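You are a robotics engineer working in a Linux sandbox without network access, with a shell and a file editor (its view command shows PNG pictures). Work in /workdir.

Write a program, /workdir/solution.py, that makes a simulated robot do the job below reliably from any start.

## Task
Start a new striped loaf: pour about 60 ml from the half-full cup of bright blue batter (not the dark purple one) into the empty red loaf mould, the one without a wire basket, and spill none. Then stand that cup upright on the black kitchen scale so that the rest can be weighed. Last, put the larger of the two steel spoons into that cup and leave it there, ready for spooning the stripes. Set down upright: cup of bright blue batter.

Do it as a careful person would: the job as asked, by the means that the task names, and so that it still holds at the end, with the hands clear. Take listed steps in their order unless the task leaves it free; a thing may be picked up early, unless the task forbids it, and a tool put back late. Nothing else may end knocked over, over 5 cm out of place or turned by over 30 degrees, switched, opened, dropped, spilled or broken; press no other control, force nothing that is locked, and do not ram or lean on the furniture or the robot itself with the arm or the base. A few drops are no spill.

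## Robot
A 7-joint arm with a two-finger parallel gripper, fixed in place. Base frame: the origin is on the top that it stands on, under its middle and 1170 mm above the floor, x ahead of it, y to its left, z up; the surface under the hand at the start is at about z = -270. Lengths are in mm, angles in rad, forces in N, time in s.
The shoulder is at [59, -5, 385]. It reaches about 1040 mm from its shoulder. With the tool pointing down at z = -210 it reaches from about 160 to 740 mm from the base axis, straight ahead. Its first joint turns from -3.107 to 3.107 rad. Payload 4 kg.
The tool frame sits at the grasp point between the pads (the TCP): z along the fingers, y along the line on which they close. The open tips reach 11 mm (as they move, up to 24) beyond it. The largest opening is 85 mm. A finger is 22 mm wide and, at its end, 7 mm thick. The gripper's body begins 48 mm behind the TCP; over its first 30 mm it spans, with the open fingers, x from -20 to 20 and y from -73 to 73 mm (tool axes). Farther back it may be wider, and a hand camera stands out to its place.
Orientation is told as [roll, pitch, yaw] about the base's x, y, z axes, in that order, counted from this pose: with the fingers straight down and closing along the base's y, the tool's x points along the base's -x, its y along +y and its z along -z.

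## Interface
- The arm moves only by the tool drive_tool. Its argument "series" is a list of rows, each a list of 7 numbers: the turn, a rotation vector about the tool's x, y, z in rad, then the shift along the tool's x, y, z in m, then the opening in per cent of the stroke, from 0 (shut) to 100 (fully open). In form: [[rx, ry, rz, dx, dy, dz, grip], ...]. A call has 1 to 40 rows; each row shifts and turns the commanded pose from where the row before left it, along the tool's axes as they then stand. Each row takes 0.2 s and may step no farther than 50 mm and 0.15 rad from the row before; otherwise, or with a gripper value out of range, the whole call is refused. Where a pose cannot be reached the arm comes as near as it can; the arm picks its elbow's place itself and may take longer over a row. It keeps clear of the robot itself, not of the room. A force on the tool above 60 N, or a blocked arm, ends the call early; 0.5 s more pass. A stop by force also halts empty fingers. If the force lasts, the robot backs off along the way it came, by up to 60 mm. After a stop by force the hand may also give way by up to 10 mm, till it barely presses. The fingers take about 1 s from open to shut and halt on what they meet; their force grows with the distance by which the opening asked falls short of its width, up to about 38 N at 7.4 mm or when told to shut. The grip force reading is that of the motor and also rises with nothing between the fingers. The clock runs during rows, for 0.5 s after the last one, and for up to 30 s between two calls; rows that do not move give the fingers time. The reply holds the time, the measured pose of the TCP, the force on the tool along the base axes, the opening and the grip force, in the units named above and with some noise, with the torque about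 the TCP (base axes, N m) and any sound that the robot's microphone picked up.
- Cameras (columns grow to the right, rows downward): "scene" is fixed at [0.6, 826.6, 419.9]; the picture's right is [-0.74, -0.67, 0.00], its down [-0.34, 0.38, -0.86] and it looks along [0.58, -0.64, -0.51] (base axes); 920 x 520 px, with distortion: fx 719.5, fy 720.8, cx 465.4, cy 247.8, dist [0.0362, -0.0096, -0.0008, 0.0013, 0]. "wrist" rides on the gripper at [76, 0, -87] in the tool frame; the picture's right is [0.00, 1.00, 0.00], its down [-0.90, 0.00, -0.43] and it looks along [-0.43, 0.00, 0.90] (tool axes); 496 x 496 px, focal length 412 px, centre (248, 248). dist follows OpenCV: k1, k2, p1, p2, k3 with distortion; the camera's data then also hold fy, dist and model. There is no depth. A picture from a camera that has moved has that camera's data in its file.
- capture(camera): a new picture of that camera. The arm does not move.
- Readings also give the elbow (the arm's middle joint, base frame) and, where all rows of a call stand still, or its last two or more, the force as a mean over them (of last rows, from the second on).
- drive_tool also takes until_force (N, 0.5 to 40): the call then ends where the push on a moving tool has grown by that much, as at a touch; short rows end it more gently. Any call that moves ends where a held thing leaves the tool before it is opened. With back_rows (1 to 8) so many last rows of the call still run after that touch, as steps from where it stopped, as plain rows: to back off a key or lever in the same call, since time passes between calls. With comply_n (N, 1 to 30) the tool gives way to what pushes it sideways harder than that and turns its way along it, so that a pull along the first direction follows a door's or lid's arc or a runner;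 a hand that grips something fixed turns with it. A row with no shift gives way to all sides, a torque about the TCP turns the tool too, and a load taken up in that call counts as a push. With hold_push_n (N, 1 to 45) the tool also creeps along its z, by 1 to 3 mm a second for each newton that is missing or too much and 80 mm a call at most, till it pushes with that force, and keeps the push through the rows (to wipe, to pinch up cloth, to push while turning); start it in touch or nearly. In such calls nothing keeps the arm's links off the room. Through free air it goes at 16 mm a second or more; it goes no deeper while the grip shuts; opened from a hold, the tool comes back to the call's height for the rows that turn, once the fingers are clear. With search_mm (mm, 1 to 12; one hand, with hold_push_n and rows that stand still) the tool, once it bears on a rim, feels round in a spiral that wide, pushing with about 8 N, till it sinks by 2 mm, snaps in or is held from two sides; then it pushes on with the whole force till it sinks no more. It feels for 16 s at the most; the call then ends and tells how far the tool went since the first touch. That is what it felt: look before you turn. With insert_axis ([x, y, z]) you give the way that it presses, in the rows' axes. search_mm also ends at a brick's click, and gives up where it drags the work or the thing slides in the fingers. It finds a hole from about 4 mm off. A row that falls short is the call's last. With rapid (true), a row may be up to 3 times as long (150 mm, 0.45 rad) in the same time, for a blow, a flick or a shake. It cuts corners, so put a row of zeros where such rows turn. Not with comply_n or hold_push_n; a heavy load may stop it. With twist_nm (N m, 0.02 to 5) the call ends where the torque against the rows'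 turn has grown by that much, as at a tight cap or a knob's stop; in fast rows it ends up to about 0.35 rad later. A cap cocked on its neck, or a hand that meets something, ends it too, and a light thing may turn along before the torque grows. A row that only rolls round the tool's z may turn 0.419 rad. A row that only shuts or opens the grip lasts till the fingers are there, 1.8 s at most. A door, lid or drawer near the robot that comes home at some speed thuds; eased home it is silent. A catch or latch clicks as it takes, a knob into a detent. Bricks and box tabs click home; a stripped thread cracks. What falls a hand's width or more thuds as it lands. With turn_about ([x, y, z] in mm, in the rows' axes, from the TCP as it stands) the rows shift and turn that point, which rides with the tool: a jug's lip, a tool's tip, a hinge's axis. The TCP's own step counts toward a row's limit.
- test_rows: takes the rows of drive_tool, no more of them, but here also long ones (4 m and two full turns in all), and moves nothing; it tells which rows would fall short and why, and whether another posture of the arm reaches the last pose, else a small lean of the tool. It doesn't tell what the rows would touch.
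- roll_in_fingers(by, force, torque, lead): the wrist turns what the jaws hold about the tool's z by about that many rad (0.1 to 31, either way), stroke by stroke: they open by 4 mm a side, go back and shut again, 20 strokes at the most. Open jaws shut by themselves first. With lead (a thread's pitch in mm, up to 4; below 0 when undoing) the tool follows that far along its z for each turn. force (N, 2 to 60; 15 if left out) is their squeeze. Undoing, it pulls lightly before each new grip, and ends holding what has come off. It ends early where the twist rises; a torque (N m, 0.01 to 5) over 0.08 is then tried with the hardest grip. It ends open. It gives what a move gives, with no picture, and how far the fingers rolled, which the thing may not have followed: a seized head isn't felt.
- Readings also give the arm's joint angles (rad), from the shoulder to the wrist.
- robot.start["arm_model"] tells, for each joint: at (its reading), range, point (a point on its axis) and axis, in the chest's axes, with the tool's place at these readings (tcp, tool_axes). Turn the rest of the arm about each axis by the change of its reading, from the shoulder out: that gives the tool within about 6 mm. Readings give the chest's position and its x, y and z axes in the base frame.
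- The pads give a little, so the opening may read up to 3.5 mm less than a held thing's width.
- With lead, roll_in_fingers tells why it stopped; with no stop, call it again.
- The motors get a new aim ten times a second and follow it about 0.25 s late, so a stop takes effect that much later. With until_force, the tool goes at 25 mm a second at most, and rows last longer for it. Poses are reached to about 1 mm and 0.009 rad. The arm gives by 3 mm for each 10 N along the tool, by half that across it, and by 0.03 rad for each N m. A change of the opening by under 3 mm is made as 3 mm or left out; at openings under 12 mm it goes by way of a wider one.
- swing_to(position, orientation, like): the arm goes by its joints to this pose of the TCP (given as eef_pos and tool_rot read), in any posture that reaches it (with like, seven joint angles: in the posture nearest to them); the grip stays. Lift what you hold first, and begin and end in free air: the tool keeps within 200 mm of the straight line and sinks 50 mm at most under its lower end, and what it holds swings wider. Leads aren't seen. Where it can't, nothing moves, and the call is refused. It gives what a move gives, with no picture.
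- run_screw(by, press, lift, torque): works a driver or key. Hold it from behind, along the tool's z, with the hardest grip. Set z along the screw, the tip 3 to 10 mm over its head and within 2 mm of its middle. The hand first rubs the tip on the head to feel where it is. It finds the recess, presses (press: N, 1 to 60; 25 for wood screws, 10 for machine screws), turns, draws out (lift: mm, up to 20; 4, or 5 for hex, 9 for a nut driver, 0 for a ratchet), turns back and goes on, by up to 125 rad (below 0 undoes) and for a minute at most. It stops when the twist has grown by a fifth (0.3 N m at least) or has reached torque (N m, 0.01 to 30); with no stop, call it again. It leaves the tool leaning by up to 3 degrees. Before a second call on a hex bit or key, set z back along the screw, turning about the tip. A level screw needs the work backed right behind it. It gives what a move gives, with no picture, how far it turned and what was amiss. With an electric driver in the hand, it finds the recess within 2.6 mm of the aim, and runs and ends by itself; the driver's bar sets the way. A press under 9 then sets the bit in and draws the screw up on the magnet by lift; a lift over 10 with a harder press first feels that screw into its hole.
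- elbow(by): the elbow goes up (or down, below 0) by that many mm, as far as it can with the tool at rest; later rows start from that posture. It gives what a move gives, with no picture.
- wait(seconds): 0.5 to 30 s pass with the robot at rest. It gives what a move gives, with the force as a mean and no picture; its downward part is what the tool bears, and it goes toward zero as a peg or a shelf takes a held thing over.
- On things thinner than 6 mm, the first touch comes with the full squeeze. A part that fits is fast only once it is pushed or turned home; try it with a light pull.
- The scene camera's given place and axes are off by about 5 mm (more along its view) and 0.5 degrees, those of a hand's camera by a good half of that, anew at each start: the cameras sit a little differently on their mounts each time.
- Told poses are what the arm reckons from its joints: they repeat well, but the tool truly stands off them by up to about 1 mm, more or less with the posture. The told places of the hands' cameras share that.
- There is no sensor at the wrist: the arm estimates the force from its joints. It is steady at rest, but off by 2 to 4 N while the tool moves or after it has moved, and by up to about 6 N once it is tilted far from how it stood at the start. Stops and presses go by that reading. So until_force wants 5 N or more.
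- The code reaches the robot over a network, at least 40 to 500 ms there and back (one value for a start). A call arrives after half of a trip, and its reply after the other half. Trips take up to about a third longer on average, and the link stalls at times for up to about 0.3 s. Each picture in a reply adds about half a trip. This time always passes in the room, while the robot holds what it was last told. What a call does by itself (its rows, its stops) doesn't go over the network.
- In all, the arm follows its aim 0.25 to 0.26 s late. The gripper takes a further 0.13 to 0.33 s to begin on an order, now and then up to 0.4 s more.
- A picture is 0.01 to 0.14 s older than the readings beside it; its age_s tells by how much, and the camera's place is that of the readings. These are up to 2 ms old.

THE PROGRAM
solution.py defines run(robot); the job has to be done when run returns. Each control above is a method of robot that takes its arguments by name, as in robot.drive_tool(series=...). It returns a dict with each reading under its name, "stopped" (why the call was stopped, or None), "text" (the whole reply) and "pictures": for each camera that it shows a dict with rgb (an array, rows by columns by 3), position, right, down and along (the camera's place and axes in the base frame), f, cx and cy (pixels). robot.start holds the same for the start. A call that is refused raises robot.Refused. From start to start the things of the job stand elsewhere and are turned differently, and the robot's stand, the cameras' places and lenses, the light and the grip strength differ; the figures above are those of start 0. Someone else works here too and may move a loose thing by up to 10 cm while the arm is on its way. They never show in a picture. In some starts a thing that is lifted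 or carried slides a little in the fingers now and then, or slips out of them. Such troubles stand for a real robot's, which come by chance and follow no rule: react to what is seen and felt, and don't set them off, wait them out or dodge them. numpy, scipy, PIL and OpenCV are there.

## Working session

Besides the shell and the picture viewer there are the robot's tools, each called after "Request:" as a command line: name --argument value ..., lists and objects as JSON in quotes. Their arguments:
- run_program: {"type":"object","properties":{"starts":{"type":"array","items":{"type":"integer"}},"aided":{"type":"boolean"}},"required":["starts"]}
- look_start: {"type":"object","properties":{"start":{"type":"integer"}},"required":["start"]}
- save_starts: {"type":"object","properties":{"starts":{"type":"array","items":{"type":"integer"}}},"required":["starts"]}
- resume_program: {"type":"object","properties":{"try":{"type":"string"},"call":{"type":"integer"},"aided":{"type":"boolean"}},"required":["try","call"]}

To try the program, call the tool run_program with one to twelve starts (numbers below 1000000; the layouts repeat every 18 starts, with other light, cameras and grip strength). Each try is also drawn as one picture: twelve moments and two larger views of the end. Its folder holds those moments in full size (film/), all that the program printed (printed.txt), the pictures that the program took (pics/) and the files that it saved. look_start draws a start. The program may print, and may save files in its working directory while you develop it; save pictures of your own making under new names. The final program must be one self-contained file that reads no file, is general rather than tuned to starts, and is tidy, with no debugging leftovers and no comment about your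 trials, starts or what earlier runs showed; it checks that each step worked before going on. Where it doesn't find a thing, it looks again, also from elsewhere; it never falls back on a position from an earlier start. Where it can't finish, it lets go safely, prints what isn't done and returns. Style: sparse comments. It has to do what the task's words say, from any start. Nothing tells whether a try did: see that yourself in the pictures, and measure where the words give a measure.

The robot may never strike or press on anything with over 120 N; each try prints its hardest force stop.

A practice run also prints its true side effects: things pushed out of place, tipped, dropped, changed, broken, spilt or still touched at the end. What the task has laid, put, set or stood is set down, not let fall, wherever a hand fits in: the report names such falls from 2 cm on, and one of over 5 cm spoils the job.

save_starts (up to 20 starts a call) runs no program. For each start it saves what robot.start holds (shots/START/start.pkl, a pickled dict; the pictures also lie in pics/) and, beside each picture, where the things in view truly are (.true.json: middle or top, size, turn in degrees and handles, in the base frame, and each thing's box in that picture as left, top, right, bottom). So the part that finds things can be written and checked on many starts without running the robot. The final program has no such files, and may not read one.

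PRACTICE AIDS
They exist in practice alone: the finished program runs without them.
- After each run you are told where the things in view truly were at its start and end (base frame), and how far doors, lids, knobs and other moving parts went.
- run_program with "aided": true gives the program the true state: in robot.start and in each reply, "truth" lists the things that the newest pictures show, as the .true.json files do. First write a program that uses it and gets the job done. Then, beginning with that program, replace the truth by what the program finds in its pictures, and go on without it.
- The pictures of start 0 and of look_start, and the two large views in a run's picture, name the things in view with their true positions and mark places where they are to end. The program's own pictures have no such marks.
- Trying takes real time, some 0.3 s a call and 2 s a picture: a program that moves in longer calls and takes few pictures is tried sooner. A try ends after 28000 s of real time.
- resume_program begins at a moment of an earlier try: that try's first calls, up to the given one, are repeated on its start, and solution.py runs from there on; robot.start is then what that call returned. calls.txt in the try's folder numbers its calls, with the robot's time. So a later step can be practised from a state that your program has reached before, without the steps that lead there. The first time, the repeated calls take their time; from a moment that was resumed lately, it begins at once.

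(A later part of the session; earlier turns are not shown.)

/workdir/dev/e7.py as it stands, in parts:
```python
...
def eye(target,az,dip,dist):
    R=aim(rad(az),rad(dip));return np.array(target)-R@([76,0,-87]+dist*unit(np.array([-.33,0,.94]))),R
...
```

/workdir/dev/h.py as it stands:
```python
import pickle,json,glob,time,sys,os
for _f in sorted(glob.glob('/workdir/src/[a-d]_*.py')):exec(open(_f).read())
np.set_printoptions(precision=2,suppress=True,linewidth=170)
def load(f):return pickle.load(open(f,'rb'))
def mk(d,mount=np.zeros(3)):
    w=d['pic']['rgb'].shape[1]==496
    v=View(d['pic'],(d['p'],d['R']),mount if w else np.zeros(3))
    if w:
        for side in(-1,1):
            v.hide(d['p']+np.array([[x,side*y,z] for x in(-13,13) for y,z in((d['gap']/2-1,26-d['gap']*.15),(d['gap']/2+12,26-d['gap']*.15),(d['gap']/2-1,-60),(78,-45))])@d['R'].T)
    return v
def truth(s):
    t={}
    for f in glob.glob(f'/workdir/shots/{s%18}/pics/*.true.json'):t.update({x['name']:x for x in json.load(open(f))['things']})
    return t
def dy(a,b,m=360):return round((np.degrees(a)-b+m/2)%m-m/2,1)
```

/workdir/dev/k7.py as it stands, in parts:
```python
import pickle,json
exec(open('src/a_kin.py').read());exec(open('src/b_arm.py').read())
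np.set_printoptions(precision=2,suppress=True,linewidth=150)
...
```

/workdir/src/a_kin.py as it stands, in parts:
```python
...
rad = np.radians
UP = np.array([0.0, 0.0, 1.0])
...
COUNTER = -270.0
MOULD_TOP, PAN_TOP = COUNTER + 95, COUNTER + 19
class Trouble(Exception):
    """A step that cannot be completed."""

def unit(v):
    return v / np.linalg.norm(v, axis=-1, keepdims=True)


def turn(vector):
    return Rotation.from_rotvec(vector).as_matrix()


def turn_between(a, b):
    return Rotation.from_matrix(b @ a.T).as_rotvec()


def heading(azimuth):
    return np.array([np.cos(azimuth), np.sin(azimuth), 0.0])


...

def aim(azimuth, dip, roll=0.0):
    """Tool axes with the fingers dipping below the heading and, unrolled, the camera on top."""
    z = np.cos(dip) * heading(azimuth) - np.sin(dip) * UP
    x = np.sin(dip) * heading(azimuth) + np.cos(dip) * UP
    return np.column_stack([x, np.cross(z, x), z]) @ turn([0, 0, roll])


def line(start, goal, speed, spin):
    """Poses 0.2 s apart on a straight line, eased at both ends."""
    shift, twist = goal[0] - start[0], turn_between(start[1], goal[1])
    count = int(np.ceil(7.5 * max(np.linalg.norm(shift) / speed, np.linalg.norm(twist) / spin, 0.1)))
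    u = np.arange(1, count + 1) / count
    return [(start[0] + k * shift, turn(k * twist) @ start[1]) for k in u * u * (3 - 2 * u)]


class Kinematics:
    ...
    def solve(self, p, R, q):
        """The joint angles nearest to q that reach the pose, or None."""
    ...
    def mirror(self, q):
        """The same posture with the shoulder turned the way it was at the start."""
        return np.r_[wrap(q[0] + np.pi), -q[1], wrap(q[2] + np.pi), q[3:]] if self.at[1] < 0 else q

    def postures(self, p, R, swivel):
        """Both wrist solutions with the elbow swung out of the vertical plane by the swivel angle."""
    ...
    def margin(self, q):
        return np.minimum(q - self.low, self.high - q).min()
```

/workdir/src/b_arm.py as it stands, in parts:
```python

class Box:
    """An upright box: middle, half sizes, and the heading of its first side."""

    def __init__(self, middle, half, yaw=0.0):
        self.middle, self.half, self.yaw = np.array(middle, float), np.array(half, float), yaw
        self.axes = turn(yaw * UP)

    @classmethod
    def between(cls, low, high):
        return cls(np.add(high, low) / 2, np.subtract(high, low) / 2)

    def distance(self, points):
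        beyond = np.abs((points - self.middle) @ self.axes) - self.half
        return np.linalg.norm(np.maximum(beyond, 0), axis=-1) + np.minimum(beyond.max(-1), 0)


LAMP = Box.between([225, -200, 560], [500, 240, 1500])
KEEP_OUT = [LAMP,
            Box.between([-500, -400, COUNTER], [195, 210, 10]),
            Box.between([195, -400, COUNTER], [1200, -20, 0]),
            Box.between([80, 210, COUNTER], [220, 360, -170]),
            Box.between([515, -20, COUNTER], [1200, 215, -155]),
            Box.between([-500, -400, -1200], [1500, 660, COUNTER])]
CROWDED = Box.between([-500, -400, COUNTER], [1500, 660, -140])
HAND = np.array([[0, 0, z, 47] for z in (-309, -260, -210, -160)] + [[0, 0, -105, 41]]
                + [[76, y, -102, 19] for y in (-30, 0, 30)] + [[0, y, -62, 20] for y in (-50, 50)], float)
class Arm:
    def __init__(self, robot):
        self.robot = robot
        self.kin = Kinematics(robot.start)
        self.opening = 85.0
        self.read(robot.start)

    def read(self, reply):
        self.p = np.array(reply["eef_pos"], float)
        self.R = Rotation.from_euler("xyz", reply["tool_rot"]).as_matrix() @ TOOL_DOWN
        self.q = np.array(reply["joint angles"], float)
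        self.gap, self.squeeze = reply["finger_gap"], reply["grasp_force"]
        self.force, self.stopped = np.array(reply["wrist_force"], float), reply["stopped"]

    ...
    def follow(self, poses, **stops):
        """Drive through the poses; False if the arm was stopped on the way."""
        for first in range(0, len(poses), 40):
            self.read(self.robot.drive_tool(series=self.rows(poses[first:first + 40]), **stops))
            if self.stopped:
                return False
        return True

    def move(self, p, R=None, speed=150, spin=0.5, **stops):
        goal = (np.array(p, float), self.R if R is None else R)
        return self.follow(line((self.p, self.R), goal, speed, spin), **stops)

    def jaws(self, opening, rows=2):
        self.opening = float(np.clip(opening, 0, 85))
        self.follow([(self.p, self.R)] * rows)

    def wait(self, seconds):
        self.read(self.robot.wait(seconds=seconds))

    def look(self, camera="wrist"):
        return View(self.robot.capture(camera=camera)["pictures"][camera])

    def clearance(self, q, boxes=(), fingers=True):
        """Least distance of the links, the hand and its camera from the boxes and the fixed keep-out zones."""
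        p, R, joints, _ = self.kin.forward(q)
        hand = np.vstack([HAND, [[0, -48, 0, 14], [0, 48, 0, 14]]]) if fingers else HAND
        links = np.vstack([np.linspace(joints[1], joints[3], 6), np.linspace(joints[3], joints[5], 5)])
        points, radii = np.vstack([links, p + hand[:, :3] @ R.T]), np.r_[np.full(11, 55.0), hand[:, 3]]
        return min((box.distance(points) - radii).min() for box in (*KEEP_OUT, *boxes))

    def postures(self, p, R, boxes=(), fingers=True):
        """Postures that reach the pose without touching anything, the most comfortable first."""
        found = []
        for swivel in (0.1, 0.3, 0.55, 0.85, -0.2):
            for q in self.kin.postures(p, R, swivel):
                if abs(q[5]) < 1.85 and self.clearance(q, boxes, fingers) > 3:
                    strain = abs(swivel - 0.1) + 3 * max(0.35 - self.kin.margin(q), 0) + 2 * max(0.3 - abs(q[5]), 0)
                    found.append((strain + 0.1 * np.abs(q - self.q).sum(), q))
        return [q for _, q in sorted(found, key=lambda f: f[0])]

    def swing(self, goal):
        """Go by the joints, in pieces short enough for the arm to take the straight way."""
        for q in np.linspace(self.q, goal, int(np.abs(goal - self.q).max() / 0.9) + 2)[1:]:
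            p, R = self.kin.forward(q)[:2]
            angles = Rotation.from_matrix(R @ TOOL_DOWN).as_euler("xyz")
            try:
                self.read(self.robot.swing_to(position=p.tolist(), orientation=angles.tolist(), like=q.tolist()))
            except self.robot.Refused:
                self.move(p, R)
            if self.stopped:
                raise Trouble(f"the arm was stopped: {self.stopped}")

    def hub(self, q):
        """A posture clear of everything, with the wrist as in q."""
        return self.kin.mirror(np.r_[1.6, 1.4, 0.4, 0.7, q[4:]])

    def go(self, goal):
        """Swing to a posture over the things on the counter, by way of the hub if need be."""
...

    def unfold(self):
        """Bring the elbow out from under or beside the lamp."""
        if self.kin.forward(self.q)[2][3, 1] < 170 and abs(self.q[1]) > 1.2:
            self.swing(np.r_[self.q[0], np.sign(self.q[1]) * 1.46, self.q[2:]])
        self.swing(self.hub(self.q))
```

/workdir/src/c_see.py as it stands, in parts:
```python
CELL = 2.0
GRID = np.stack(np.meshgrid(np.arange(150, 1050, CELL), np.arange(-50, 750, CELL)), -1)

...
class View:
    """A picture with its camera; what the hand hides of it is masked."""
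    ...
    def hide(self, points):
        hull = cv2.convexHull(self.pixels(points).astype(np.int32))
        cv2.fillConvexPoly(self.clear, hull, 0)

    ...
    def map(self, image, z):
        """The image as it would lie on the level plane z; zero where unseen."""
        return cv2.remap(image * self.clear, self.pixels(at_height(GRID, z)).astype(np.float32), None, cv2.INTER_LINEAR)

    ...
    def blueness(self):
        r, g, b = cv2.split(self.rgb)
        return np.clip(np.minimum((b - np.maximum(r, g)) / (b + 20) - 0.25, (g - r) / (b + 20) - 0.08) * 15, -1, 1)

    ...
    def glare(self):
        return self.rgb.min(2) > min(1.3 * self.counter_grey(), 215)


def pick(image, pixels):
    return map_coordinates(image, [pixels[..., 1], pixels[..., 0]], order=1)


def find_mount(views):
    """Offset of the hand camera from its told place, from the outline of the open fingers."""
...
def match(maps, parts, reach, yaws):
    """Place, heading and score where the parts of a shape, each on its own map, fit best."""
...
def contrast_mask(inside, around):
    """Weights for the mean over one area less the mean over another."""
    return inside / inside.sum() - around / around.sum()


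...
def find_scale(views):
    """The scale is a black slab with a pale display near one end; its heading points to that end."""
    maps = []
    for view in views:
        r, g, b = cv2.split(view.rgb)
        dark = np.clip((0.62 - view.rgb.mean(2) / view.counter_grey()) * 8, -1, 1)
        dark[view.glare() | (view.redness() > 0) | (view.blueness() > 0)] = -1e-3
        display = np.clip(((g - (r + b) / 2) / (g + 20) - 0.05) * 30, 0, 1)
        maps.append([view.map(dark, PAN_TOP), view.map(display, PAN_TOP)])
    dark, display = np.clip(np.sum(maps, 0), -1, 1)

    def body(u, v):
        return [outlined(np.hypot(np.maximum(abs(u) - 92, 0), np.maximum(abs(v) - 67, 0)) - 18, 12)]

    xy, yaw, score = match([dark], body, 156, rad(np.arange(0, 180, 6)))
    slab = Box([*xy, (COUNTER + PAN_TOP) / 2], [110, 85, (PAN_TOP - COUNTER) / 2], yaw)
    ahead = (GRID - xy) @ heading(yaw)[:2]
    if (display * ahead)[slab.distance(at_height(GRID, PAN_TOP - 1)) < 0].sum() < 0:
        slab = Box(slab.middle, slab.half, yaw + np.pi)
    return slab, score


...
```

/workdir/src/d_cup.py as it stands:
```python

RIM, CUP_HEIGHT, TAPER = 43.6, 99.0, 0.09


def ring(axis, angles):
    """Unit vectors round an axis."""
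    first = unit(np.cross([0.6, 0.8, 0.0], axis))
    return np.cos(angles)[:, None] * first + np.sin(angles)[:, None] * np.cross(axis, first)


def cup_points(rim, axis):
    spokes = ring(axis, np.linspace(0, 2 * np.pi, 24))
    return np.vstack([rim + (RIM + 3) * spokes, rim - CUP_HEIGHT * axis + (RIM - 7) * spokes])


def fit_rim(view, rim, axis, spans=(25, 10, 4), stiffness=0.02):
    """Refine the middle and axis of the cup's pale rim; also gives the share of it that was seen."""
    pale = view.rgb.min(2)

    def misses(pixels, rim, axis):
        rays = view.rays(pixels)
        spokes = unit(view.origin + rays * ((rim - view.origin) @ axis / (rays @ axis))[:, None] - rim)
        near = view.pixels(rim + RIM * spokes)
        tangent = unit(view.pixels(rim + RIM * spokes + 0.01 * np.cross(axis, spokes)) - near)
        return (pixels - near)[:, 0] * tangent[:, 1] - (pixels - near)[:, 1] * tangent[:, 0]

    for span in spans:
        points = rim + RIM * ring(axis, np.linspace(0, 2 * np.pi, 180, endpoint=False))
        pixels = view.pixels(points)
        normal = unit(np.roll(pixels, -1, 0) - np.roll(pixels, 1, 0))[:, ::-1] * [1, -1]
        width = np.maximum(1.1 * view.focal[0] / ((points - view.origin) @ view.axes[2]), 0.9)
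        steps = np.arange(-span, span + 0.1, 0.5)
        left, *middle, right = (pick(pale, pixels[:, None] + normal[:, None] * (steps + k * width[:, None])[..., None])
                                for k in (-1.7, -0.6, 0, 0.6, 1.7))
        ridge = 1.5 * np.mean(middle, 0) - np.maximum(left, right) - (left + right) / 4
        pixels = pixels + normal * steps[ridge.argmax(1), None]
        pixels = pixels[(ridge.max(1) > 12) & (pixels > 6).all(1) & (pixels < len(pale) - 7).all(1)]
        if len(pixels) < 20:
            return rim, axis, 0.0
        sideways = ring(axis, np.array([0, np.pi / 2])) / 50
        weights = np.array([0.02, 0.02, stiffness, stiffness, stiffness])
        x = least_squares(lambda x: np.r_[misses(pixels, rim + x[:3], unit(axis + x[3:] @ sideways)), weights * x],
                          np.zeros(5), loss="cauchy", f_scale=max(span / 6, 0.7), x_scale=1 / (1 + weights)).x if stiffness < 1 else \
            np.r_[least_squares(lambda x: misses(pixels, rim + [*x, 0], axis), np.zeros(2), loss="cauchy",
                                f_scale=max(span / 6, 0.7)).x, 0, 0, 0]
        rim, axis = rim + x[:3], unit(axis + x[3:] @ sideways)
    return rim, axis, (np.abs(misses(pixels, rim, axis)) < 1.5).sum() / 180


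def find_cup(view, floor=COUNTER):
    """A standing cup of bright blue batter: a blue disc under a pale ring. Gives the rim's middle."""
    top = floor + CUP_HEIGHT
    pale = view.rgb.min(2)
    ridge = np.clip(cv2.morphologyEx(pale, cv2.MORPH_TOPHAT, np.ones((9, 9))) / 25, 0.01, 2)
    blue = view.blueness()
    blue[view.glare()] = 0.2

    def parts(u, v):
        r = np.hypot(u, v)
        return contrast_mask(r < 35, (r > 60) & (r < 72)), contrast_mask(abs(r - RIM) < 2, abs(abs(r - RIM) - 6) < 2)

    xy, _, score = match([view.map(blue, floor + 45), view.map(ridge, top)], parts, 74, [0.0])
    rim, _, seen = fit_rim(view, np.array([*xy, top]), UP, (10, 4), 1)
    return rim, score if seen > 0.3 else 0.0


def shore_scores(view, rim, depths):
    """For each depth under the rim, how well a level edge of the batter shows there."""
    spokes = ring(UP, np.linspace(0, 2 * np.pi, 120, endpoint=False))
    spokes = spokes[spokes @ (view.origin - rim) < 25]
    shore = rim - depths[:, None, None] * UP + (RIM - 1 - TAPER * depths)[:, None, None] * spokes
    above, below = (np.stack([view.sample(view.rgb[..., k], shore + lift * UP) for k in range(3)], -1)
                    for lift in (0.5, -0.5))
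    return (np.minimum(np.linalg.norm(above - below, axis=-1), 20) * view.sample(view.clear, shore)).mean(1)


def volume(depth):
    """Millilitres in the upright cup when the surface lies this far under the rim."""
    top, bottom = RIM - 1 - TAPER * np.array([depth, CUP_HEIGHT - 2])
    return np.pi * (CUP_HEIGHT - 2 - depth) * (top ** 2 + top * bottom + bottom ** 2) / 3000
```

View /workdir/dev/v.png

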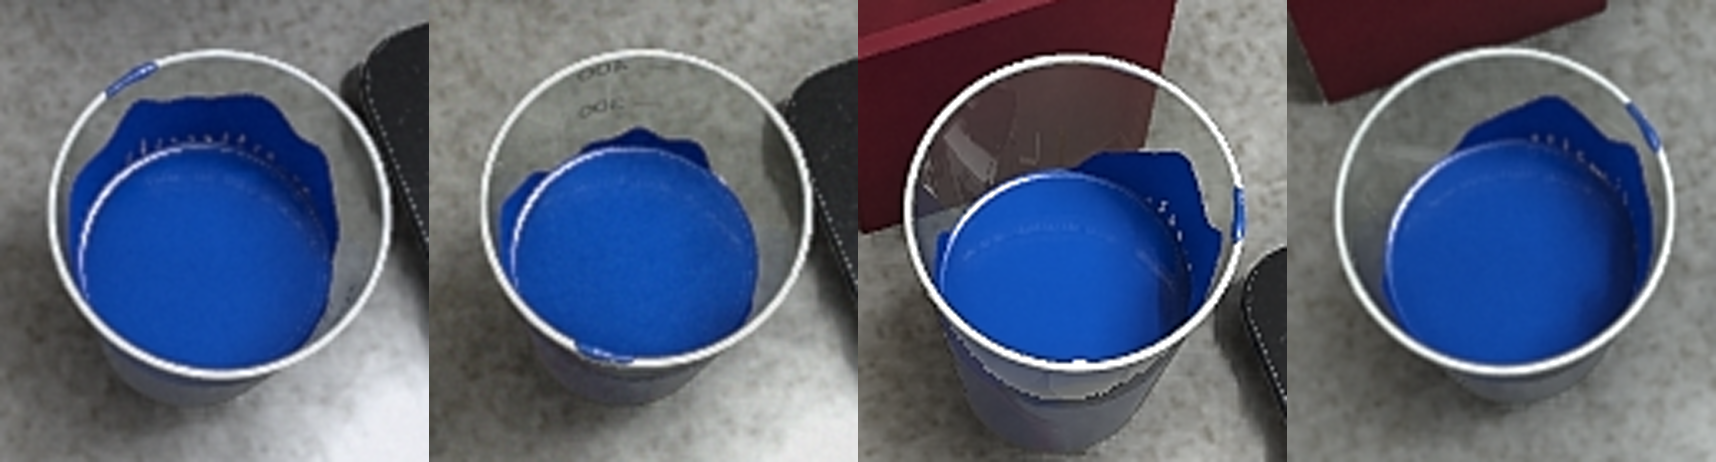

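```bash
cd /workdir && python3 - <<'E'
s=open('src/d_cup.py').read()
s=s.replace("43.6, 99.0, 0.09","44.3, 100.0, 0.09\nBORE, DEPTH = 42.6, 98.0")
s=s.replace('def fit_rim(view, rim, axis, spans=(25, 10, 4), stiffness=0.02):\n    """Refine the middle and axis of the cup\'s pale rim; also gives the share of it that was seen."""',
 'def fit_rim(view, rim, axis, standing=False):\n    """Refine the middle and axis of the cup\'s pale rim; also gives the share of it that was seen."""')
a=s.index("        sideways = ring(");b=s.index("    return rim, axis, (np.abs")
s=s[:a]+'''        freedoms = np.eye(6)[:2 if standing else 6]
        x = least_squares(lambda x: np.r_[misses(pixels, *moved(x @ freedoms)), 0.02 * x], np.zeros(len(freedoms)),
                          loss="cauchy", f_scale=max(span / 6, 0.7)).x
        rim, axis = moved(x @ freedoms)
'''+s[b:]
s=s.replace("    for span in spans:\n","    def moved(change):\n        return rim + change[:3], unit(axis + change[3:] / 50)\n\n    for span in np.array([9, 3.5, 1.5]) * max(view.focal[0] / np.linalg.norm(rim - view.origin), 1.5):\n")
s=s.replace("UP, (10, 4), 1)","UP, standing=True)").replace("(RIM - 1 - TAPER * depths)","(BORE - TAPER * depths)")
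s=s.replace("RIM - 1 - TAPER * np.array([depth, CUP_HEIGHT - 2])","BORE - TAPER * np.array([depth, DEPTH])").replace("(CUP_HEIGHT - 2 - depth)","(DEPTH - depth)")
open('src/d_cup.py','w').write(s)

s=open('src/a_kin.py').read()
s=s.replace('''def unit(v):''','''class Slipped(Trouble):
    """The thing in the fingers, or about to be, is no longer where it should be."""


def unit(v):''')
s=s.replace('''def aim(''','''def bearing(point):
    return np.arctan2(point[1], point[0] - 60)


def aim(''')
open('src/a_kin.py','w').write(s)

s=open('src/b_arm.py').read()
s=s.replace('''        self.opening = 85.0
        self.read(robot.start)
''','''        self.opening, self.mount = 85.0, np.zeros(3)
        self.read(robot.start)
''')
s=s.replace('''    def look(self, camera="wrist"):
        return View(self.robot.capture(camera=camera)["pictures"][camera])

    def clearance(self, q, boxes=(), fingers=True):
        """Least distance of the links, the hand and its camera from the boxes and the fixed keep-out zones."""
        p, R, joints, _ = self.kin.forward(q)
        hand = np.vstack([HAND, [[0, -48, 0, 14], [0, 48, 0, 14]]]) if fingers else HAND
        links = np.vstack([np.linspace(joints[1], joints[3], 6), np.linspace(joints[3], joints[5], 5)])
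        points, radii = np.vstack([links, p + hand[:, :3] @ R.T]), np.r_[np.full(11, 55.0), hand[:, 3]]
        return min((box.distance(points) - radii).min() for box in (*KEEP_OUT, *boxes))
''','''    def look(self, camera="wrist"):
        picture = self.robot.capture(camera=camera)["pictures"][camera]
        view = View(picture, (self.p, self.R), self.mount * (camera == "wrist"))
        if camera == "wrist":
            inner, tip = self.gap / 2 - 1, 27 - 0.15 * self.gap
            finger = np.array([[x, y, z] for x in (-13, 13)
                               for y, z in ((inner, tip), (inner + 12, tip), (inner, -60), (inner + 36, -45))])
            for side in (-1, 1):
                view.hide(self.p + (finger * [1, side, 1]) @ self.R.T)
        else:
            for point, radius in zip(*self.body(self.q)):
                view.hide(point + 1.3 * radius * ring(unit(point - view.origin), np.linspace(0, 6, 12)))
        return view

    def body(self, q, fingers=True):
        """Balls that stand for the links, the hand and its camera."""
        p, R, joints, _ = self.kin.forward(q)
        hand = np.vstack([HAND, [[0, -48, 0, 14], [0, 48, 0, 14]]]) if fingers else HAND
        links = np.vstack([np.linspace(joints[1], joints[3], 6), np.linspace(joints[3], joints[5], 5)])
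        return np.vstack([links, p + hand[:, :3] @ R.T]), np.r_[np.full(11, 55.0), hand[:, 3]]

    def clearance(self, q, boxes=(), fingers=True):
        points, radii = self.body(q, fingers)
        return min((box.distance(points) - radii).min() for box in (*KEEP_OUT, *boxes))

    def rehearse(self, q, poses, boxes=(), fingers=True):
        """The posture after straight moves from q through the poses; None if they are out of reach or touch a box."""
        last = self.kin.forward(q)[:2]
        for pose in poses:
            for step in line(last, pose, 350, 1.2):
                q = self.kin.solve(*step, q)
                if q is None or abs(q[5]) > 1.9 or q[3] < 0.15 or self.clearance(q, boxes, fingers) < 0:
                    return None
            last = pose
        return q
''')
s=s.replace('''    def unfold(self):''','''    def peer(self, target, azimuth, distance):
        """Look down at a place with the hand camera; None if no posture does that."""
        for dip, turned in ((55, 0), (45, 0), (55, -0.5), (45, 0.5)):
            R = aim(azimuth + turned, rad(dip))
            found = self.postures(target - R @ ([76, 0, -87] + distance * np.array([-0.33, 0, 0.94])), R, [CROWDED])
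            if found:
                self.go(found[0])
                return self.look()
        return None

    def unfold(self):''')
open('src/b_arm.py','w').write(s)

s=open('src/c_see.py').read()
s=s.replace('''def pick(image''','''def ring(axis, angles):
    """Unit vectors round an axis."""
    first = unit(np.cross([0.6, 0.8, 0.0], axis))
    return np.cos(angles)[:, None] * first + np.sin(angles)[:, None] * np.cross(axis, first)


def pick(image''')
open('src/c_see.py','w').write(s)
s=open('src/d_cup.py').read()
a=s.index("def ring(");b=s.index("def cup_points")
open('src/d_cup.py','w').write(s[:a]+s[b:])
E
cat > src/e_job.py <<'E'


SIDE_DIP, GRIP_HEIGHT, CUP_SQUEEZE = rad(22), 56.0, 68.0
CARRY = MOULD_TOP + 35 + CUP_HEIGHT
LOOKOUTS = {"mould": [(720, 380), (620, 480), (760, 280), (560, 330)],
            "scale": [(410, 220), (480, 300), (350, 320)],
            "cup": [(440, 420), (360, 480), (560, 480), (400, 280), (600, 340)],
            "spoon": [(560, 510), (430, 490), (700, 510), (330, 470), (480, 370), (680, 340)]}


class Job:
    def __init__(self, robot):
        self.arm = Arm(robot)
        self.first_view = View(robot.start["pictures"]["wrist"], (self.arm.p, self.arm.R))
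        self.mould = self.scale = self.rim = self.held = self.filled = None

    def glide(self, p, R=None, **how):
        if not self.arm.move(p, R, **how):
            raise Slipped(f"the arm was stopped: {self.arm.stopped}")

    def views(self, name, near=()):
        """Pictures from one lookout after another."""
        for x, y in (*near, *LOOKOUTS[name]):
            view = self.arm.peer(np.array([x, y, COUNTER + 30]), bearing((x, y)) - rad(60), 400)
            if view:
                yield view

    def locate(self, name, finder, least):
        seen = []
        for view in self.views(name):
            seen.append(view)
            box, score = finder(seen)
            if score > least:
                return box
        raise Trouble(f"the {name} was not found")

    def locate_cup(self, floor=COUNTER, near=()):
        for view in self.views("cup", near):
            rim, score = find_cup(view, floor)
            if score > 0.3:
                return rim
        raise Trouble("the cup of blue batter was not found standing")

    def survey(self):
        self.arm.unfold()
        self.arm.mount = find_mount([self.first_view, self.arm.look(), next(self.views("mould"))])
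        self.mould = self.locate("mould", find_mould, 0.6)
        self.scale = self.locate("scale", find_scale, 0.45)

    def side_grip(self, rim, azimuth, back=0.0, above=0.0):
        R = aim(azimuth, SIDE_DIP)
        return rim + (GRIP_HEIGHT - CUP_HEIGHT + above) * UP - 5 * heading(azimuth) - back * R[:, 2], R

    def take_cup(self, floor=COUNTER):
        arm = self.arm
        rim = self.locate_cup(floor)
        for azimuth in bearing(rim) - rad([60, 50, 70, 40, 80, 30, 90]):
            way = [self.side_grip(rim, azimuth, *stage) for stage in ((100, 120), (100, 0), (0, 0))]
            found = [q for q in arm.postures(*way[0]) if abs(q[6]) < 1.5
                     and arm.rehearse(q, way[1:], [self.mould, self.scale]) is not None]
            if found:
                break
        else:
            raise Trouble("the cup is out of reach")
        arm.go(found[0])
        depths, shore = np.arange(25, 75, 0.2), 0
        for back, speed in ((100, 150), (55, 80), (0, 50)):
            self.glide(*self.side_grip(rim, azimuth, back), speed=speed)
            view = arm.look()
            rim, _, seen = fit_rim(view, rim, UP, standing=True)
            if seen < 0.4:
                raise Slipped("the cup is no longer where it stood")
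            shore = shore + shore_scores(view, fit_rim(view, rim, UP)[0], depths)
        self.filled = self.filled or volume(depths[shore.argmax()])
        self.glide(*self.side_grip(rim, azimuth), speed=30)
        self.held = arm.R.T @ (rim - arm.p), arm.R.T @ UP
        arm.jaws(CUP_SQUEEZE, 4)
        self.glide(arm.p + 15 * UP, speed=40)
        self.check_cup()

    def check_cup(self):
        """See how the cup now sits in the fingers."""
        arm = self.arm
        view = arm.look()
        rim, axis, seen = fit_rim(view, arm.p + arm.R @ self.held[0], arm.R @ self.held[1])
        if arm.gap < CUP_SQUEEZE + 2:
            raise Slipped("the cup is not in the fingers")
        if seen > 0.45:
            self.held = arm.R.T @ (rim - arm.p), arm.R.T @ axis
        return view

    def cup_pose(self, rim, azimuth, tilt=np.zeros(3)):
        """The tool's pose that puts the held cup's rim there, tilted by a rotation vector."""
        R = aim(azimuth, SIDE_DIP)
        R = turn(tilt) @ turn(np.cross(R @ self.held[1], UP)) @ R
        return rim - R @ self.held[0], R

    def carry(self, xy, azimuth):
        """Lift the cup over the moulds and take it there upright."""
        arm = self.arm
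        rim = arm.p + arm.R @ self.held[0]
        if rim[2] < CARRY - 10:
            self.glide(*self.cup_pose(np.r_[rim[:2], CARRY], np.arctan2(arm.R[1, 2], arm.R[0, 2])), speed=90)
        self.glide(*self.cup_pose(np.r_[xy[:2], CARRY], azimuth), speed=110, spin=0.4)

    def pour_pose(self, tilt):
        """The cup tilted along the mould towards the robot, its lip low over the middle line."""
        forward = self.mould.yaw + np.pi * (np.cos(self.mould.yaw - bearing(self.mould.middle)) > 0)
        way = heading(forward)
        lip = self.mould.middle + 55 * way
        lip[2] = MOULD_TOP + 35 + CUP_HEIGHT * max(np.cos(tilt + TAPER), 0)
        azimuth = forward - np.interp(tilt, rad([0, 60]), rad([110, 66]))
        return self.cup_pose(lip - RIM * (np.cos(tilt) * way - np.sin(tilt) * UP), azimuth, tilt * np.cross(UP, way))

    def tilt(self, start, end, rate):
        """Turn the cup about its lip between two angles, in degrees and degrees a second."""
        angles = np.linspace(start, end, int(np.ceil(5 * abs(end - start) / rate)) + 1)[1:]
        if not self.arm.follow([self.pour_pose(rad(angle)) for angle in angles]):
            raise Slipped(f"the pour was stopped: {self.arm.stopped}")

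    def pour(self):
        arm = self.arm
        p, R = self.pour_pose(0)
        self.carry(p + R @ self.held[0], np.arctan2(R[1, 2], R[0, 2]))
        self.check_cup()
        self.tilt(0, 60, 12)
        self.check_cup()
        self.tilt(60, FINAL, 4)
        arm.wait(HOLD)
        arm.look()
        self.tilt(FINAL, 45, 20)
        arm.wait(3)
        self.tilt(45, 0, 15)
        arm.wait(3)
        self.check_cup()

    def stand_cup(self):
        arm = self.arm
        pan = np.r_[(self.scale.middle - 18 * heading(self.scale.yaw))[:2], PAN_TOP + CUP_HEIGHT]
        azimuth = bearing(pan) - rad(75)
        self.carry(pan, azimuth)
        self.glide(*self.cup_pose(pan + 20 * UP, azimuth), speed=70)
        self.check_cup()
        self.glide(*self.cup_pose(pan + 6 * UP, azimuth), speed=40)
        arm.move(*self.cup_pose(pan - 1.5 * UP, azimuth), speed=8, until_force=7)
        self.let_go_of_cup()

    def let_go_of_cup(self):
        arm = self.arm
        arm.jaws(85, 4)
        self.held = None
        arm.look()
        arm.move(arm.p - 95 * arm.R[:, 2], speed=70)
        arm.move(arm.p + 110 * UP)
E
cat > dev/k10.py <<'E'
exec(open('dev/h.py').read());exec(open('src/e_job.py').read())
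class R_:pass
for s in range(18):
    r=R_();r.start=load(f'shots/{s}/start.pkl');j=Job(r);a=j.arm;t=truth(s)
    a.q=a.kin.mirror(np.array([1.46,1.08,.3,1.53,-2.41,-.8,.81]))
    m=t['empty loaf mould'];j.mould=Box(m['centre'],[154,52,47.5],rad(m['yaw']));P=np.array(t['kitchen scale pan']['top'],float)
    j.scale=Box(P+[0,18,-9.5],[110,85,9.5],np.pi/2);rim=np.array([*t['cup of blue batter']['centre'][:2],-170.])
    for azimuth in bearing(rim) - rad([60, 50, 70, 40, 80, 30, 90]):
        way = [j.side_grip(rim, azimuth, *stage) for stage in ((100, 120), (100, 0), (0, 0))]
        found = [q for q in a.postures(*way[0]) if abs(q[6]) < 1.5 and a.rehearse(q, way[1:], [j.mould, j.scale]) is not None]
        if found:break
    q=a.rehearse(found[0],way[1:]);p,R=way[2];j.held=R.T@(rim-p),R.T@UP
    o=f'{s} az{np.degrees(azimuth):.0f} m{a.kin.margin(q):.2f} c{a.clearance(q,[j.mould,j.scale]):.0f}'
    pan=P+[0,0,100];az=bearing(pan)-rad(75)
    for name,ps in (('lift',[j.cup_pose(np.r_[rim[:2],CARRY],azimuth)]),('over',[j.pour_pose(0)]),('60',[j.pour_pose(rad(x)) for x in(20,40,60)]),('100',[j.pour_pose(rad(x)) for x in(80,100)]),('back',[j.pour_pose(rad(x)) for x in(60,30,0)]),('carry',[j.cup_pose(np.r_[pan[:2],CARRY],az)]),('set',[j.cup_pose(pan,az)])):
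        q2=a.rehearse(q,ps,[j.scale],False)
        if q2 is None:o+=f' {name} FAIL';break
        q=q2;o+=f' |{name} m{a.kin.margin(q):.2f} c{a.clearance(q,[j.mould,j.scale],False):.0f}'
        if name in('100','set') and s in(0,4,9):o+=str(q)
    print(o)
E
python3 dev/k10.py
```

```text
0 az-15 m0.18 c34 |lift m0.52 c128 |over m0.14 c40 |60 m0.05 c57 |100 m0.04 c38[ 0.85  2.16  1.24  1.27 -0.23 -1.46  0.76] |back m0.31 c40 |carry m0.52 c103 |set m0.25 c34[ 1.08  1.95 -0.16  1.07 -1.87 -1.36  0.07]
1 az-13 m0.15 c26 |lift m0.51 c144 |over m0.21 c93 |60 m0.17 c71 |100 m0.04 c47 |back m0.26 c93 |carry m0.53 c77 set FAIL
2 az-20 m0.15 c27 |lift m0.51 c157 |over m0.22 c50 |60 m0.16 c62 |100 m0.04 c44 |back m0.28 c50 |carry m0.53 c103 |set m0.26 c34
3 az-20 m0.15 c27 |lift m0.51 c140 |over m0.26 c90 |60 m0.14 c71 |100 m0.04 c47 |back m0.34 c90 |carry m0.53 c103 |set m0.26 c34
4 az-18 m0.12 c32 |lift m0.43 c151 over FAIL
5 az-14 m0.19 c33 |lift m0.52 c121 |over m0.17 c65 60 FAIL
6 az-18 m0.17 c27 |lift m0.52 c141 |over m0.19 c65 60 FAIL
7 az-30 m0.11 c30 |lift m0.49 c111 |over m0.06 c77 |60 m0.04 c71 |100 m0.04 c47 |back m0.32 c77 carry FAIL
8 az-12 m0.13 c33 |lift m0.50 c153 |over m0.22 c93 |60 m0.17 c71 |100 m0.04 c47 |back m0.26 c93 |carry m0.53 c77 set FAIL
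9 az-15 m0.07 c34 |lift m0.48 c165 |over m0.24 c93 60 FAIL
10 az-20 m0.15 c27 |lift m0.51 c157 over FAILTraceback (most recent call last):
  File "/workdir/dev/k10.py", line 12, in <module>
    q=a.rehearse(found[0],way[1:]);p,R=way[2];j.held=R.T@(rim-p),R.T@UP
                 ~~~~~^^^
IndexError: list index out of range
```

```bash
cd /workdir && cat > dev/k11.py <<'E'
exec(open('dev/h.py').read());exec(open('src/e_job.py').read())
class R_:pass
s=11
r=R_();r.start=load(f'shots/{s}/start.pkl');j=Job(r);a=j.arm;t=truth(s)
rim=np.array([*t['cup of blue batter']['centre'][:2],-170.])
for az in (10,0,-10,-20,-30,-40):
  for st in ((100,120),(100,0),(0,0)):
    p,R=j.side_grip(rim,rad(az),*st)
    for q in a.kin.postures(p,R,.1):
        if abs(q[6])<2:
            pts,rr=a.body(q);print(az,st,q,np.array([(b.distance(pts)-rr).min() for b in KEEP_OUT]).round())
print('place')
for P in ((420,182),(370,232),(370,182),(420,232)):
  for az in (-30,-45,-55,-65,-80):
    p,R=j.side_grip(np.array([*P,-151.]),rad(az))
    for q in a.kin.postures(p,R,.1):
        if abs(q[6])<2:
            pts,rr=a.body(q);print(P,az,q,np.array([(b.distance(pts)-rr).min() for b in KEEP_OUT]).round())
E
python3 dev/k11.py
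```

```text
10 (100, 120) [ 1.97  1.63  0.07  1.82 -1.65 -1.07 -0.33] [182.  54. 298. 102. 289. 199.]
10 (100, 0) [ 1.96  1.91  0.06  1.47 -1.7  -1.08 -0.24] [182.  42. 298.  -8. 273.  79.]
10 (0, 0) [ 1.68  2.    0.06  1.34 -1.44 -1.15 -0.21] [182.  58. 314. -31. 197.  42.]
0 (100, 120) [ 1.92  1.6   0.08  1.64 -1.89 -1.08 -0.07] [182.  94. 324. 100. 304. 199.]
0 (100, 0) [ 1.92  1.89  0.07  1.29 -1.93 -1.11 -0.01] [182.  94. 324.  -5. 288.  79.]
0 (0, 0) [ 1.68  1.98  0.07  1.2  -1.69 -1.12 -0.03] [182. 109. 324. -26. 204.  42.]
-10 (100, 120) [ 1.86  1.6   0.08  1.44 -2.1  -1.16  0.14] [182. 122. 350. 100. 316. 199.]
-10 (100, 0) [ 1.85  1.9   0.08  1.07 -2.13 -1.21  0.2 ] [182. 122. 346.  -7. 301.  79.]
-10 (0, 0) [ 1.65  1.99  0.07  1.03 -1.92 -1.16  0.15] [182. 122. 333.  -7. 212.  42.]
-20 (100, 120) [ 1.79  1.63  0.09  1.21 -2.26 -1.3   0.31] [182. 141. 352. 100. 327. 199.]
-20 (100, 0) [ 1.78  1.95  0.08  0.79 -2.29 -1.37  0.38] [182. 141. 340. -10. 312.  79.]
-20 (0, 0) [ 1.61  2.02  0.08  0.82 -2.12 -1.27  0.32] [182. 131. 326.  10. 221.  42.]
-30 (100, 120) [ 1.72  1.69  0.09  0.95 -2.38 -1.47  0.44] [182. 160. 351. 101. 336. 199.]
-30 (100, 0) [ 1.69  2.08  0.09  0.37 -2.39 -1.62  0.56] [182. 160. 321.   8. 322.  79.]
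-30 (0, 0) [ 1.56  2.09  0.09  0.53 -2.27 -1.43  0.47] [182. 143. 312.  13. 229.  42.]
-40 (100, 120) [ 1.63  1.79  0.09  0.61 -2.46 -1.69  0.55] [182. 179. 348. 106. 343. 199.]
place
(420, 182) -30 [ 1.31  1.94  0.07  1.35 -1.79 -1.09 -0.15] [182.  42. 149.  13.  62.  61.]
(420, 182) -45 [ 1.24  1.94  0.07  1.13 -2.1  -1.16  0.11] [182.  94. 158.  30.  51.  61.]
(420, 182) -55 [ 1.18  1.96  0.08  0.95 -2.26 -1.27  0.24] [182. 121. 165.  49.  45.  61.]
(420, 182) -65 [ 1.12  2.    0.08  0.75 -2.39 -1.41  0.35] [182. 133. 172.  80.  40.  61.]
(420, 182) -80 [ 1.    2.15  0.09  0.27 -2.54 -1.73  0.5 ] [183. 123. 185. 120.  35.  61.]
(370, 232) -30 [ 1.47  1.93  0.07  1.24 -2.02 -1.11 -0.01] [182.  60. 199.  -8. 125.  61.]
(370, 232) -45 [ 1.38  1.95  0.08  1.01 -2.27 -1.25  0.2 ] [182.  80. 208.   7. 113.  61.]
(370, 232) -55 [ 1.31  1.98  0.08  0.82 -2.41 -1.38  0.31] [182.  88. 215.  24. 105.  61.]
(370, 232) -65 [ 1.24  2.04  0.09  0.59 -2.51 -1.54  0.39] [182.  98. 222.  46.  98.  61.]
(370, 182) -30 [ 1.46  1.95  0.06  1.38 -1.92 -1.06 -0.17] [182.  17. 149.  -8. 112.  61.]
(370, 182) -45 [ 1.36  1.93  0.07  1.18 -2.2  -1.15  0.06] [182.  57. 158.   7. 101.  61.]
(370, 182) -55 [ 1.29  1.95  0.08  1.03 -2.34 -1.25  0.18] [182.  78. 165.  17.  95.  61.]
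(370, 182) -65 [ 1.21  1.97  0.08  0.86 -2.47 -1.37  0.27] [182.  84. 172.  38.  90.  61.]
(370, 182) -80 [ 1.09  2.05  0.09  0.54 -2.61 -1.61  0.36] [182.  98. 185.  70.  85.  61.]
(420, 232) -30 [ 1.35  1.93  0.07  1.21 -1.9  -1.12  0.02] [182.  86. 199.  13.  83.  61.]
(420, 232) -45 [ 1.27  1.96  0.08  0.95 -2.19 -1.25  0.25] [182. 128. 208.  34.  70.  61.]
(420, 232) -55 [ 1.21  2.    0.08  0.73 -2.33 -1.4   0.38] [182. 135. 215.  60.  62.  61.]
(420, 232) -65 [ 1.15  2.09  0.09  0.42 -2.44 -1.6   0.49] [182. 140. 222.  91.  54.  61.]
```

```bash
cd /workdir && python3 - <<'E'
s=open('src/b_arm.py').read()
a=s.index("class Box");b=s.index("LAMP =")
s=s[:a]+'''class Box:
    """An upright box: middle, half sizes, the heading of its first side and the radius of its corners."""

    def __init__(self, middle, half, yaw=0.0, corner=0.0):
        self.middle, self.half, self.yaw, self.corner = np.array(middle, float), np.array(half, float), yaw, corner
        self.axes = turn(yaw * UP)

    @classmethod
    def between(cls, low, high):
        return cls(np.add(high, low) / 2, np.subtract(high, low) / 2)

    def distance(self, points):
        beyond = np.abs((points - self.middle) @ self.axes) - self.half
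        aside = np.linalg.norm(np.maximum(beyond[..., :2] + self.corner, 0), axis=-1) - self.corner
        return np.hypot(np.maximum(aside, 0), np.maximum(beyond[..., 2], 0))

    def corners(self):
        return self.middle + (np.mgrid[-1:2:2, -1:2:2, -1:2:2].reshape(3, -1).T * self.half) @ self.axes.T


'''+s[b:]
s=s.replace("            Box.between([80, 210, COUNTER], [220, 360, -170]),\n","")
s=s.replace('''    def wait(self''','''    def raise_elbow(self):
        self.read(self.robot.elbow(by=150))

    def wait(self''')
open('src/b_arm.py','w').write(s)
s=open('src/c_see.py').read()
s=s.replace("PAN_TOP - 1)) < 0]","PAN_TOP - 1)) <= 0]")
open('src/c_see.py','w').write(s)

s=open('src/d_cup.py').read()
a=s.index("def find_cup");b=s.index("def shore_scores")
s=s[:a]+'''def cup_box(rim):
    return Box(rim - CUP_HEIGHT / 2 * UP, [RIM + 1, RIM + 1, CUP_HEIGHT / 2], corner=RIM + 1)


def find_cup(view, floor=COUNTER, blue=True):
    """The rim's middle of a standing cup: a pale ring over a disc that is, or is not, bright blue."""
    ridge = np.clip(cv2.morphologyEx(view.rgb.min(2), cv2.MORPH_TOPHAT, np.ones((9, 9))) / 25, 0.01, 2)
    batter = np.where(view.glare(), np.float32(0.2), view.blueness())

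    def parts(u, v):
        r = np.hypot(u, v)
        disc = contrast_mask(r < 35, (r > 60) & (r < 72)) if blue else -1.0 * (r < 35) / (r < 35).sum()
        return disc, contrast_mask(abs(r - RIM) < 2, abs(abs(r - RIM) - 6) < 2)

    xy, _, score = match([view.map(batter, floor + 45), view.map(ridge, floor + CUP_HEIGHT)], parts, 74, [0.0])
    rim, _, seen = fit_rim(view, np.r_[xy, floor + CUP_HEIGHT], UP, standing=True)
    return rim, score if seen > 0.4 else 0.0


'''+s[b:]
open('src/d_cup.py','w').write(s)
s=open('src/c_see.py').read()
s=s.replace("np.arange(150, 1050, CELL)","np.arange(0, 1050, CELL)")
open('src/c_see.py','w').write(s)

s=open('src/e_job.py').read()
s=s.replace('''            "cup": [''','''            "spare cup": [(190, 340)],
            "cup": [''')
s=s.replace("self.filled = None\n","self.filled = None\n        self.others = []\n")
s=s.replace('''find_scale, 0.45)
''','''find_scale, 0.45)
        for view in self.views("spare cup"):
            rim, score = find_cup(view, blue=False)
            if score > 0.3:
                self.others.append(cup_box(rim))

    def boxes(self):
        return [self.mould, self.scale, *self.others]
''')
a=s.index("        for azimuth in bearing(rim)");b=s.index("        depths, shore")
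s=s[:a]+'''        azimuth, hover = self.side_approach(rim)
        arm.go(hover)
'''+s[b:]
s=s.replace('''    def take_cup(''','''    def side_approach(self, rim):
        """The heading with the most room for the hand beside a cup, and the posture to begin it from."""
        arm, options = self.arm, []
        for azimuth in bearing(rim) - rad(np.arange(30, 100, 7)):
            way = [self.side_grip(rim, azimuth, *stage) for stage in ((100, 120), (100, 0), (0, 0))]
            for hover in [q for q in arm.postures(*way[0]) if abs(q[6]) < 1.5][:1]:
                q = arm.rehearse(hover, way[1:], self.boxes())
                if q is not None:
                    options.append((min(arm.clearance(q, self.boxes()), 25) + 100 * arm.kin.margin(q), azimuth, hover))
        if not options:
            raise Trouble("the cup is out of reach")
        return max(options, key=lambda option: option[0])[1:]

    def take_cup(''')
a=s.index("        rim = arm.p + arm.R @ self.held[0]\n        if rim[2]");b=s.index("    def pour_pose")
s=s[:a]+'''        start = np.r_[(arm.p + arm.R @ self.held[0])[:2], np.arctan2(arm.R[1, 2], arm.R[0, 2])]
        stages = int(abs(azimuth - start[2]) / rad(50)) + 2
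        for k, (x, y, azimuth) in enumerate(np.linspace(start, np.r_[xy[:2], azimuth], stages)):
            self.glide(*self.cup_pose(np.array([x, y, CARRY]), azimuth), speed=100, spin=0.4)
            if k:
                arm.raise_elbow()

'''+s[b:]
s=s.replace("        azimuth = bearing(pan) - rad(75)\n","        azimuth = self.side_approach(pan)[0]\n")
open('src/e_job.py','w').write(s)
E
cat > dev/k10.py <<'E'
exec(open('dev/h.py').read());exec(open('src/e_job.py').read())
class R_:pass
for s in range(18):
    r=R_();r.start=load(f'shots/{s}/start.pkl');j=Job(r);a=j.arm;t=truth(s)
    a.q=a.kin.mirror(np.array([1.46,1.08,.3,1.53,-2.41,-.8,.81]))
    m=t['empty loaf mould'];j.mould=Box(m['centre'],[154,52,47.5],rad(m['yaw']));P=np.array(t['kitchen scale pan']['top'],float)
    j.scale=Box(P+[0,18,-9.5],[110,85,9.5],np.pi/2);rim=np.array([*t['cup of blue batter']['centre'][:2],-170.]);j.others=[cup_box(P+[-245,98,81])]
    az,h=j.side_approach(rim);way = [j.side_grip(rim, az, *stage) for stage in ((100, 0), (0, 0))]
    q=a.rehearse(h,way);p,R=way[1];j.held=R.T@(rim-p),R.T@UP
    o=f'{s} az{np.degrees(az):.0f} m{a.kin.margin(q):.2f} c{a.clearance(q,j.boxes()):.0f}'
    def reset(q):
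        p,R=a.kin.forward(q)[:2]
        return [x for sw in (0,.1,.2,.3,.5) for x in a.kin.postures(p,R,sw) if abs(x[6])<1.9][0]
    pan=P+[0,0,100];az2=j.side_approach(pan)[0];o+=f' az2 {np.degrees(az2):.0f}'
    def mid(x,y):return ((x[0]+y[0])/2,turn(turn_between(x[1],y[1])/2)@x[1])
    A=j.cup_pose(np.r_[rim[:2],CARRY],az);B=j.pour_pose(0);C=j.cup_pose(np.r_[pan[:2],CARRY],az2)
    for name,ps in (('h',[A,mid(A,B)]),('over',[B]),('60',[j.pour_pose(rad(x)) for x in(20,40,60)]),('100',[j.pour_pose(rad(x)) for x in(80,100)]),('back',[j.pour_pose(rad(x)) for x in(60,30,0)]),('h',[mid(B,C)]),('carry',[C]),('set',[j.cup_pose(pan,az2)])):
        q2=a.rehearse(q,ps,[j.scale],False)
        if q2 is None:o+=f' {name} FAIL';break
        q=q2;o+=f' |{name} m{a.kin.margin(q):.2f}'
        if name in('100','set'):o+=f' c{a.clearance(q,j.boxes(),False):.0f} q4={q[3]:.1f}'
        if name in('h','over','carry'):q=reset(q)
    print(o)
E
python3 dev/k10.py
```

```text
0 az1 m0.21 c31 az2 -45 |h m0.34 |over m0.47 |60 m0.53 |100 m0.46 c38 q4=1.2 |back m0.50 |h m0.27 |carry m0.39 |set m0.26 c39 q4=1.1
1 az3 m0.21 c25 az2 -42 |h m0.40 |over m0.45 |60 m0.46 |100 m0.44 c47 q4=1.1 |back m0.46 |h m0.29 |carry m0.39 |set m0.26 c32 q4=1.1
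2 az3 m0.21 c25 az2 -45 |h m0.40 |over m0.46 |60 m0.48 |100 m0.45 c44 q4=1.1 |back m0.47 |h m0.33 |carry m0.39 |set m0.26 c39 q4=1.1
3 az3 m0.21 c25 az2 -45 |h m0.43 |over m0.49 |60 m0.53 |100 m0.44 c47 q4=1.2 |back m0.50 |h m0.33 |carry m0.47 |set m0.26 c39 q4=1.1
4 az-2 m0.16 c30 az2 -52 |h m0.11 |over m0.11 60 FAIL
5 az2 m0.21 c25 az2 -45 |h m0.33 |over m0.39 60 FAIL
6 az-2 m0.21 c26 az2 -45 |h m0.37 |over m0.39 60 FAIL
7 az-8 m0.21 c26 az2 -42 |h m0.28 |over m0.45 |60 m0.53 |100 m0.46 c47 q4=1.3 |back m0.50 h FAIL
8 az4 m0.20 c31 az2 -42 |h m0.41 |over m0.45 |60 m0.46 |100 m0.44 c47 q4=1.1 |back m0.46 |h m0.29 |carry m0.39 |set m0.26 c32 q4=1.1
9 az1 m0.19 c32 az2 -39 |h m0.44 |over m0.38 60 FAIL
10 az3 m0.21 c25 az2 -45 |h m0.36 over FAIL
11 az-4 m0.21 c25 az2 -42 h FAIL
12 az-1 m0.21 c26 az2 -45 |h m0.35 |over m0.48 |60 m0.54 |100 m0.43 c47 q4=1.3 |back m0.51 |h m0.35 |carry m0.47 |set m0.26 c39 q4=1.1
13 az0 m0.15 c30 az2 -52 |h m0.15 |over m0.23 |60 m0.12 |100 m0.21 c33 q4=1.1 |back m0.08 |h m0.04 |carry m0.04 |set m0.07 c54 q4=1.0
14 az-2 m0.21 c30 az2 -45 |h m0.30 |over m0.39 60 FAIL
15 az3 m0.21 c25 az2 -45 |h m0.39 |over m0.46 |60 m0.47 |100 m0.45 c47 q4=1.1 |back m0.47 |h m0.31 |carry m0.36 |set m0.26 c39 q4=1.1
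16 az-10 m0.20 c28 az2 -42 h FAIL
17 az-8 m0.15 c25 az2 -49 h FAIL
```

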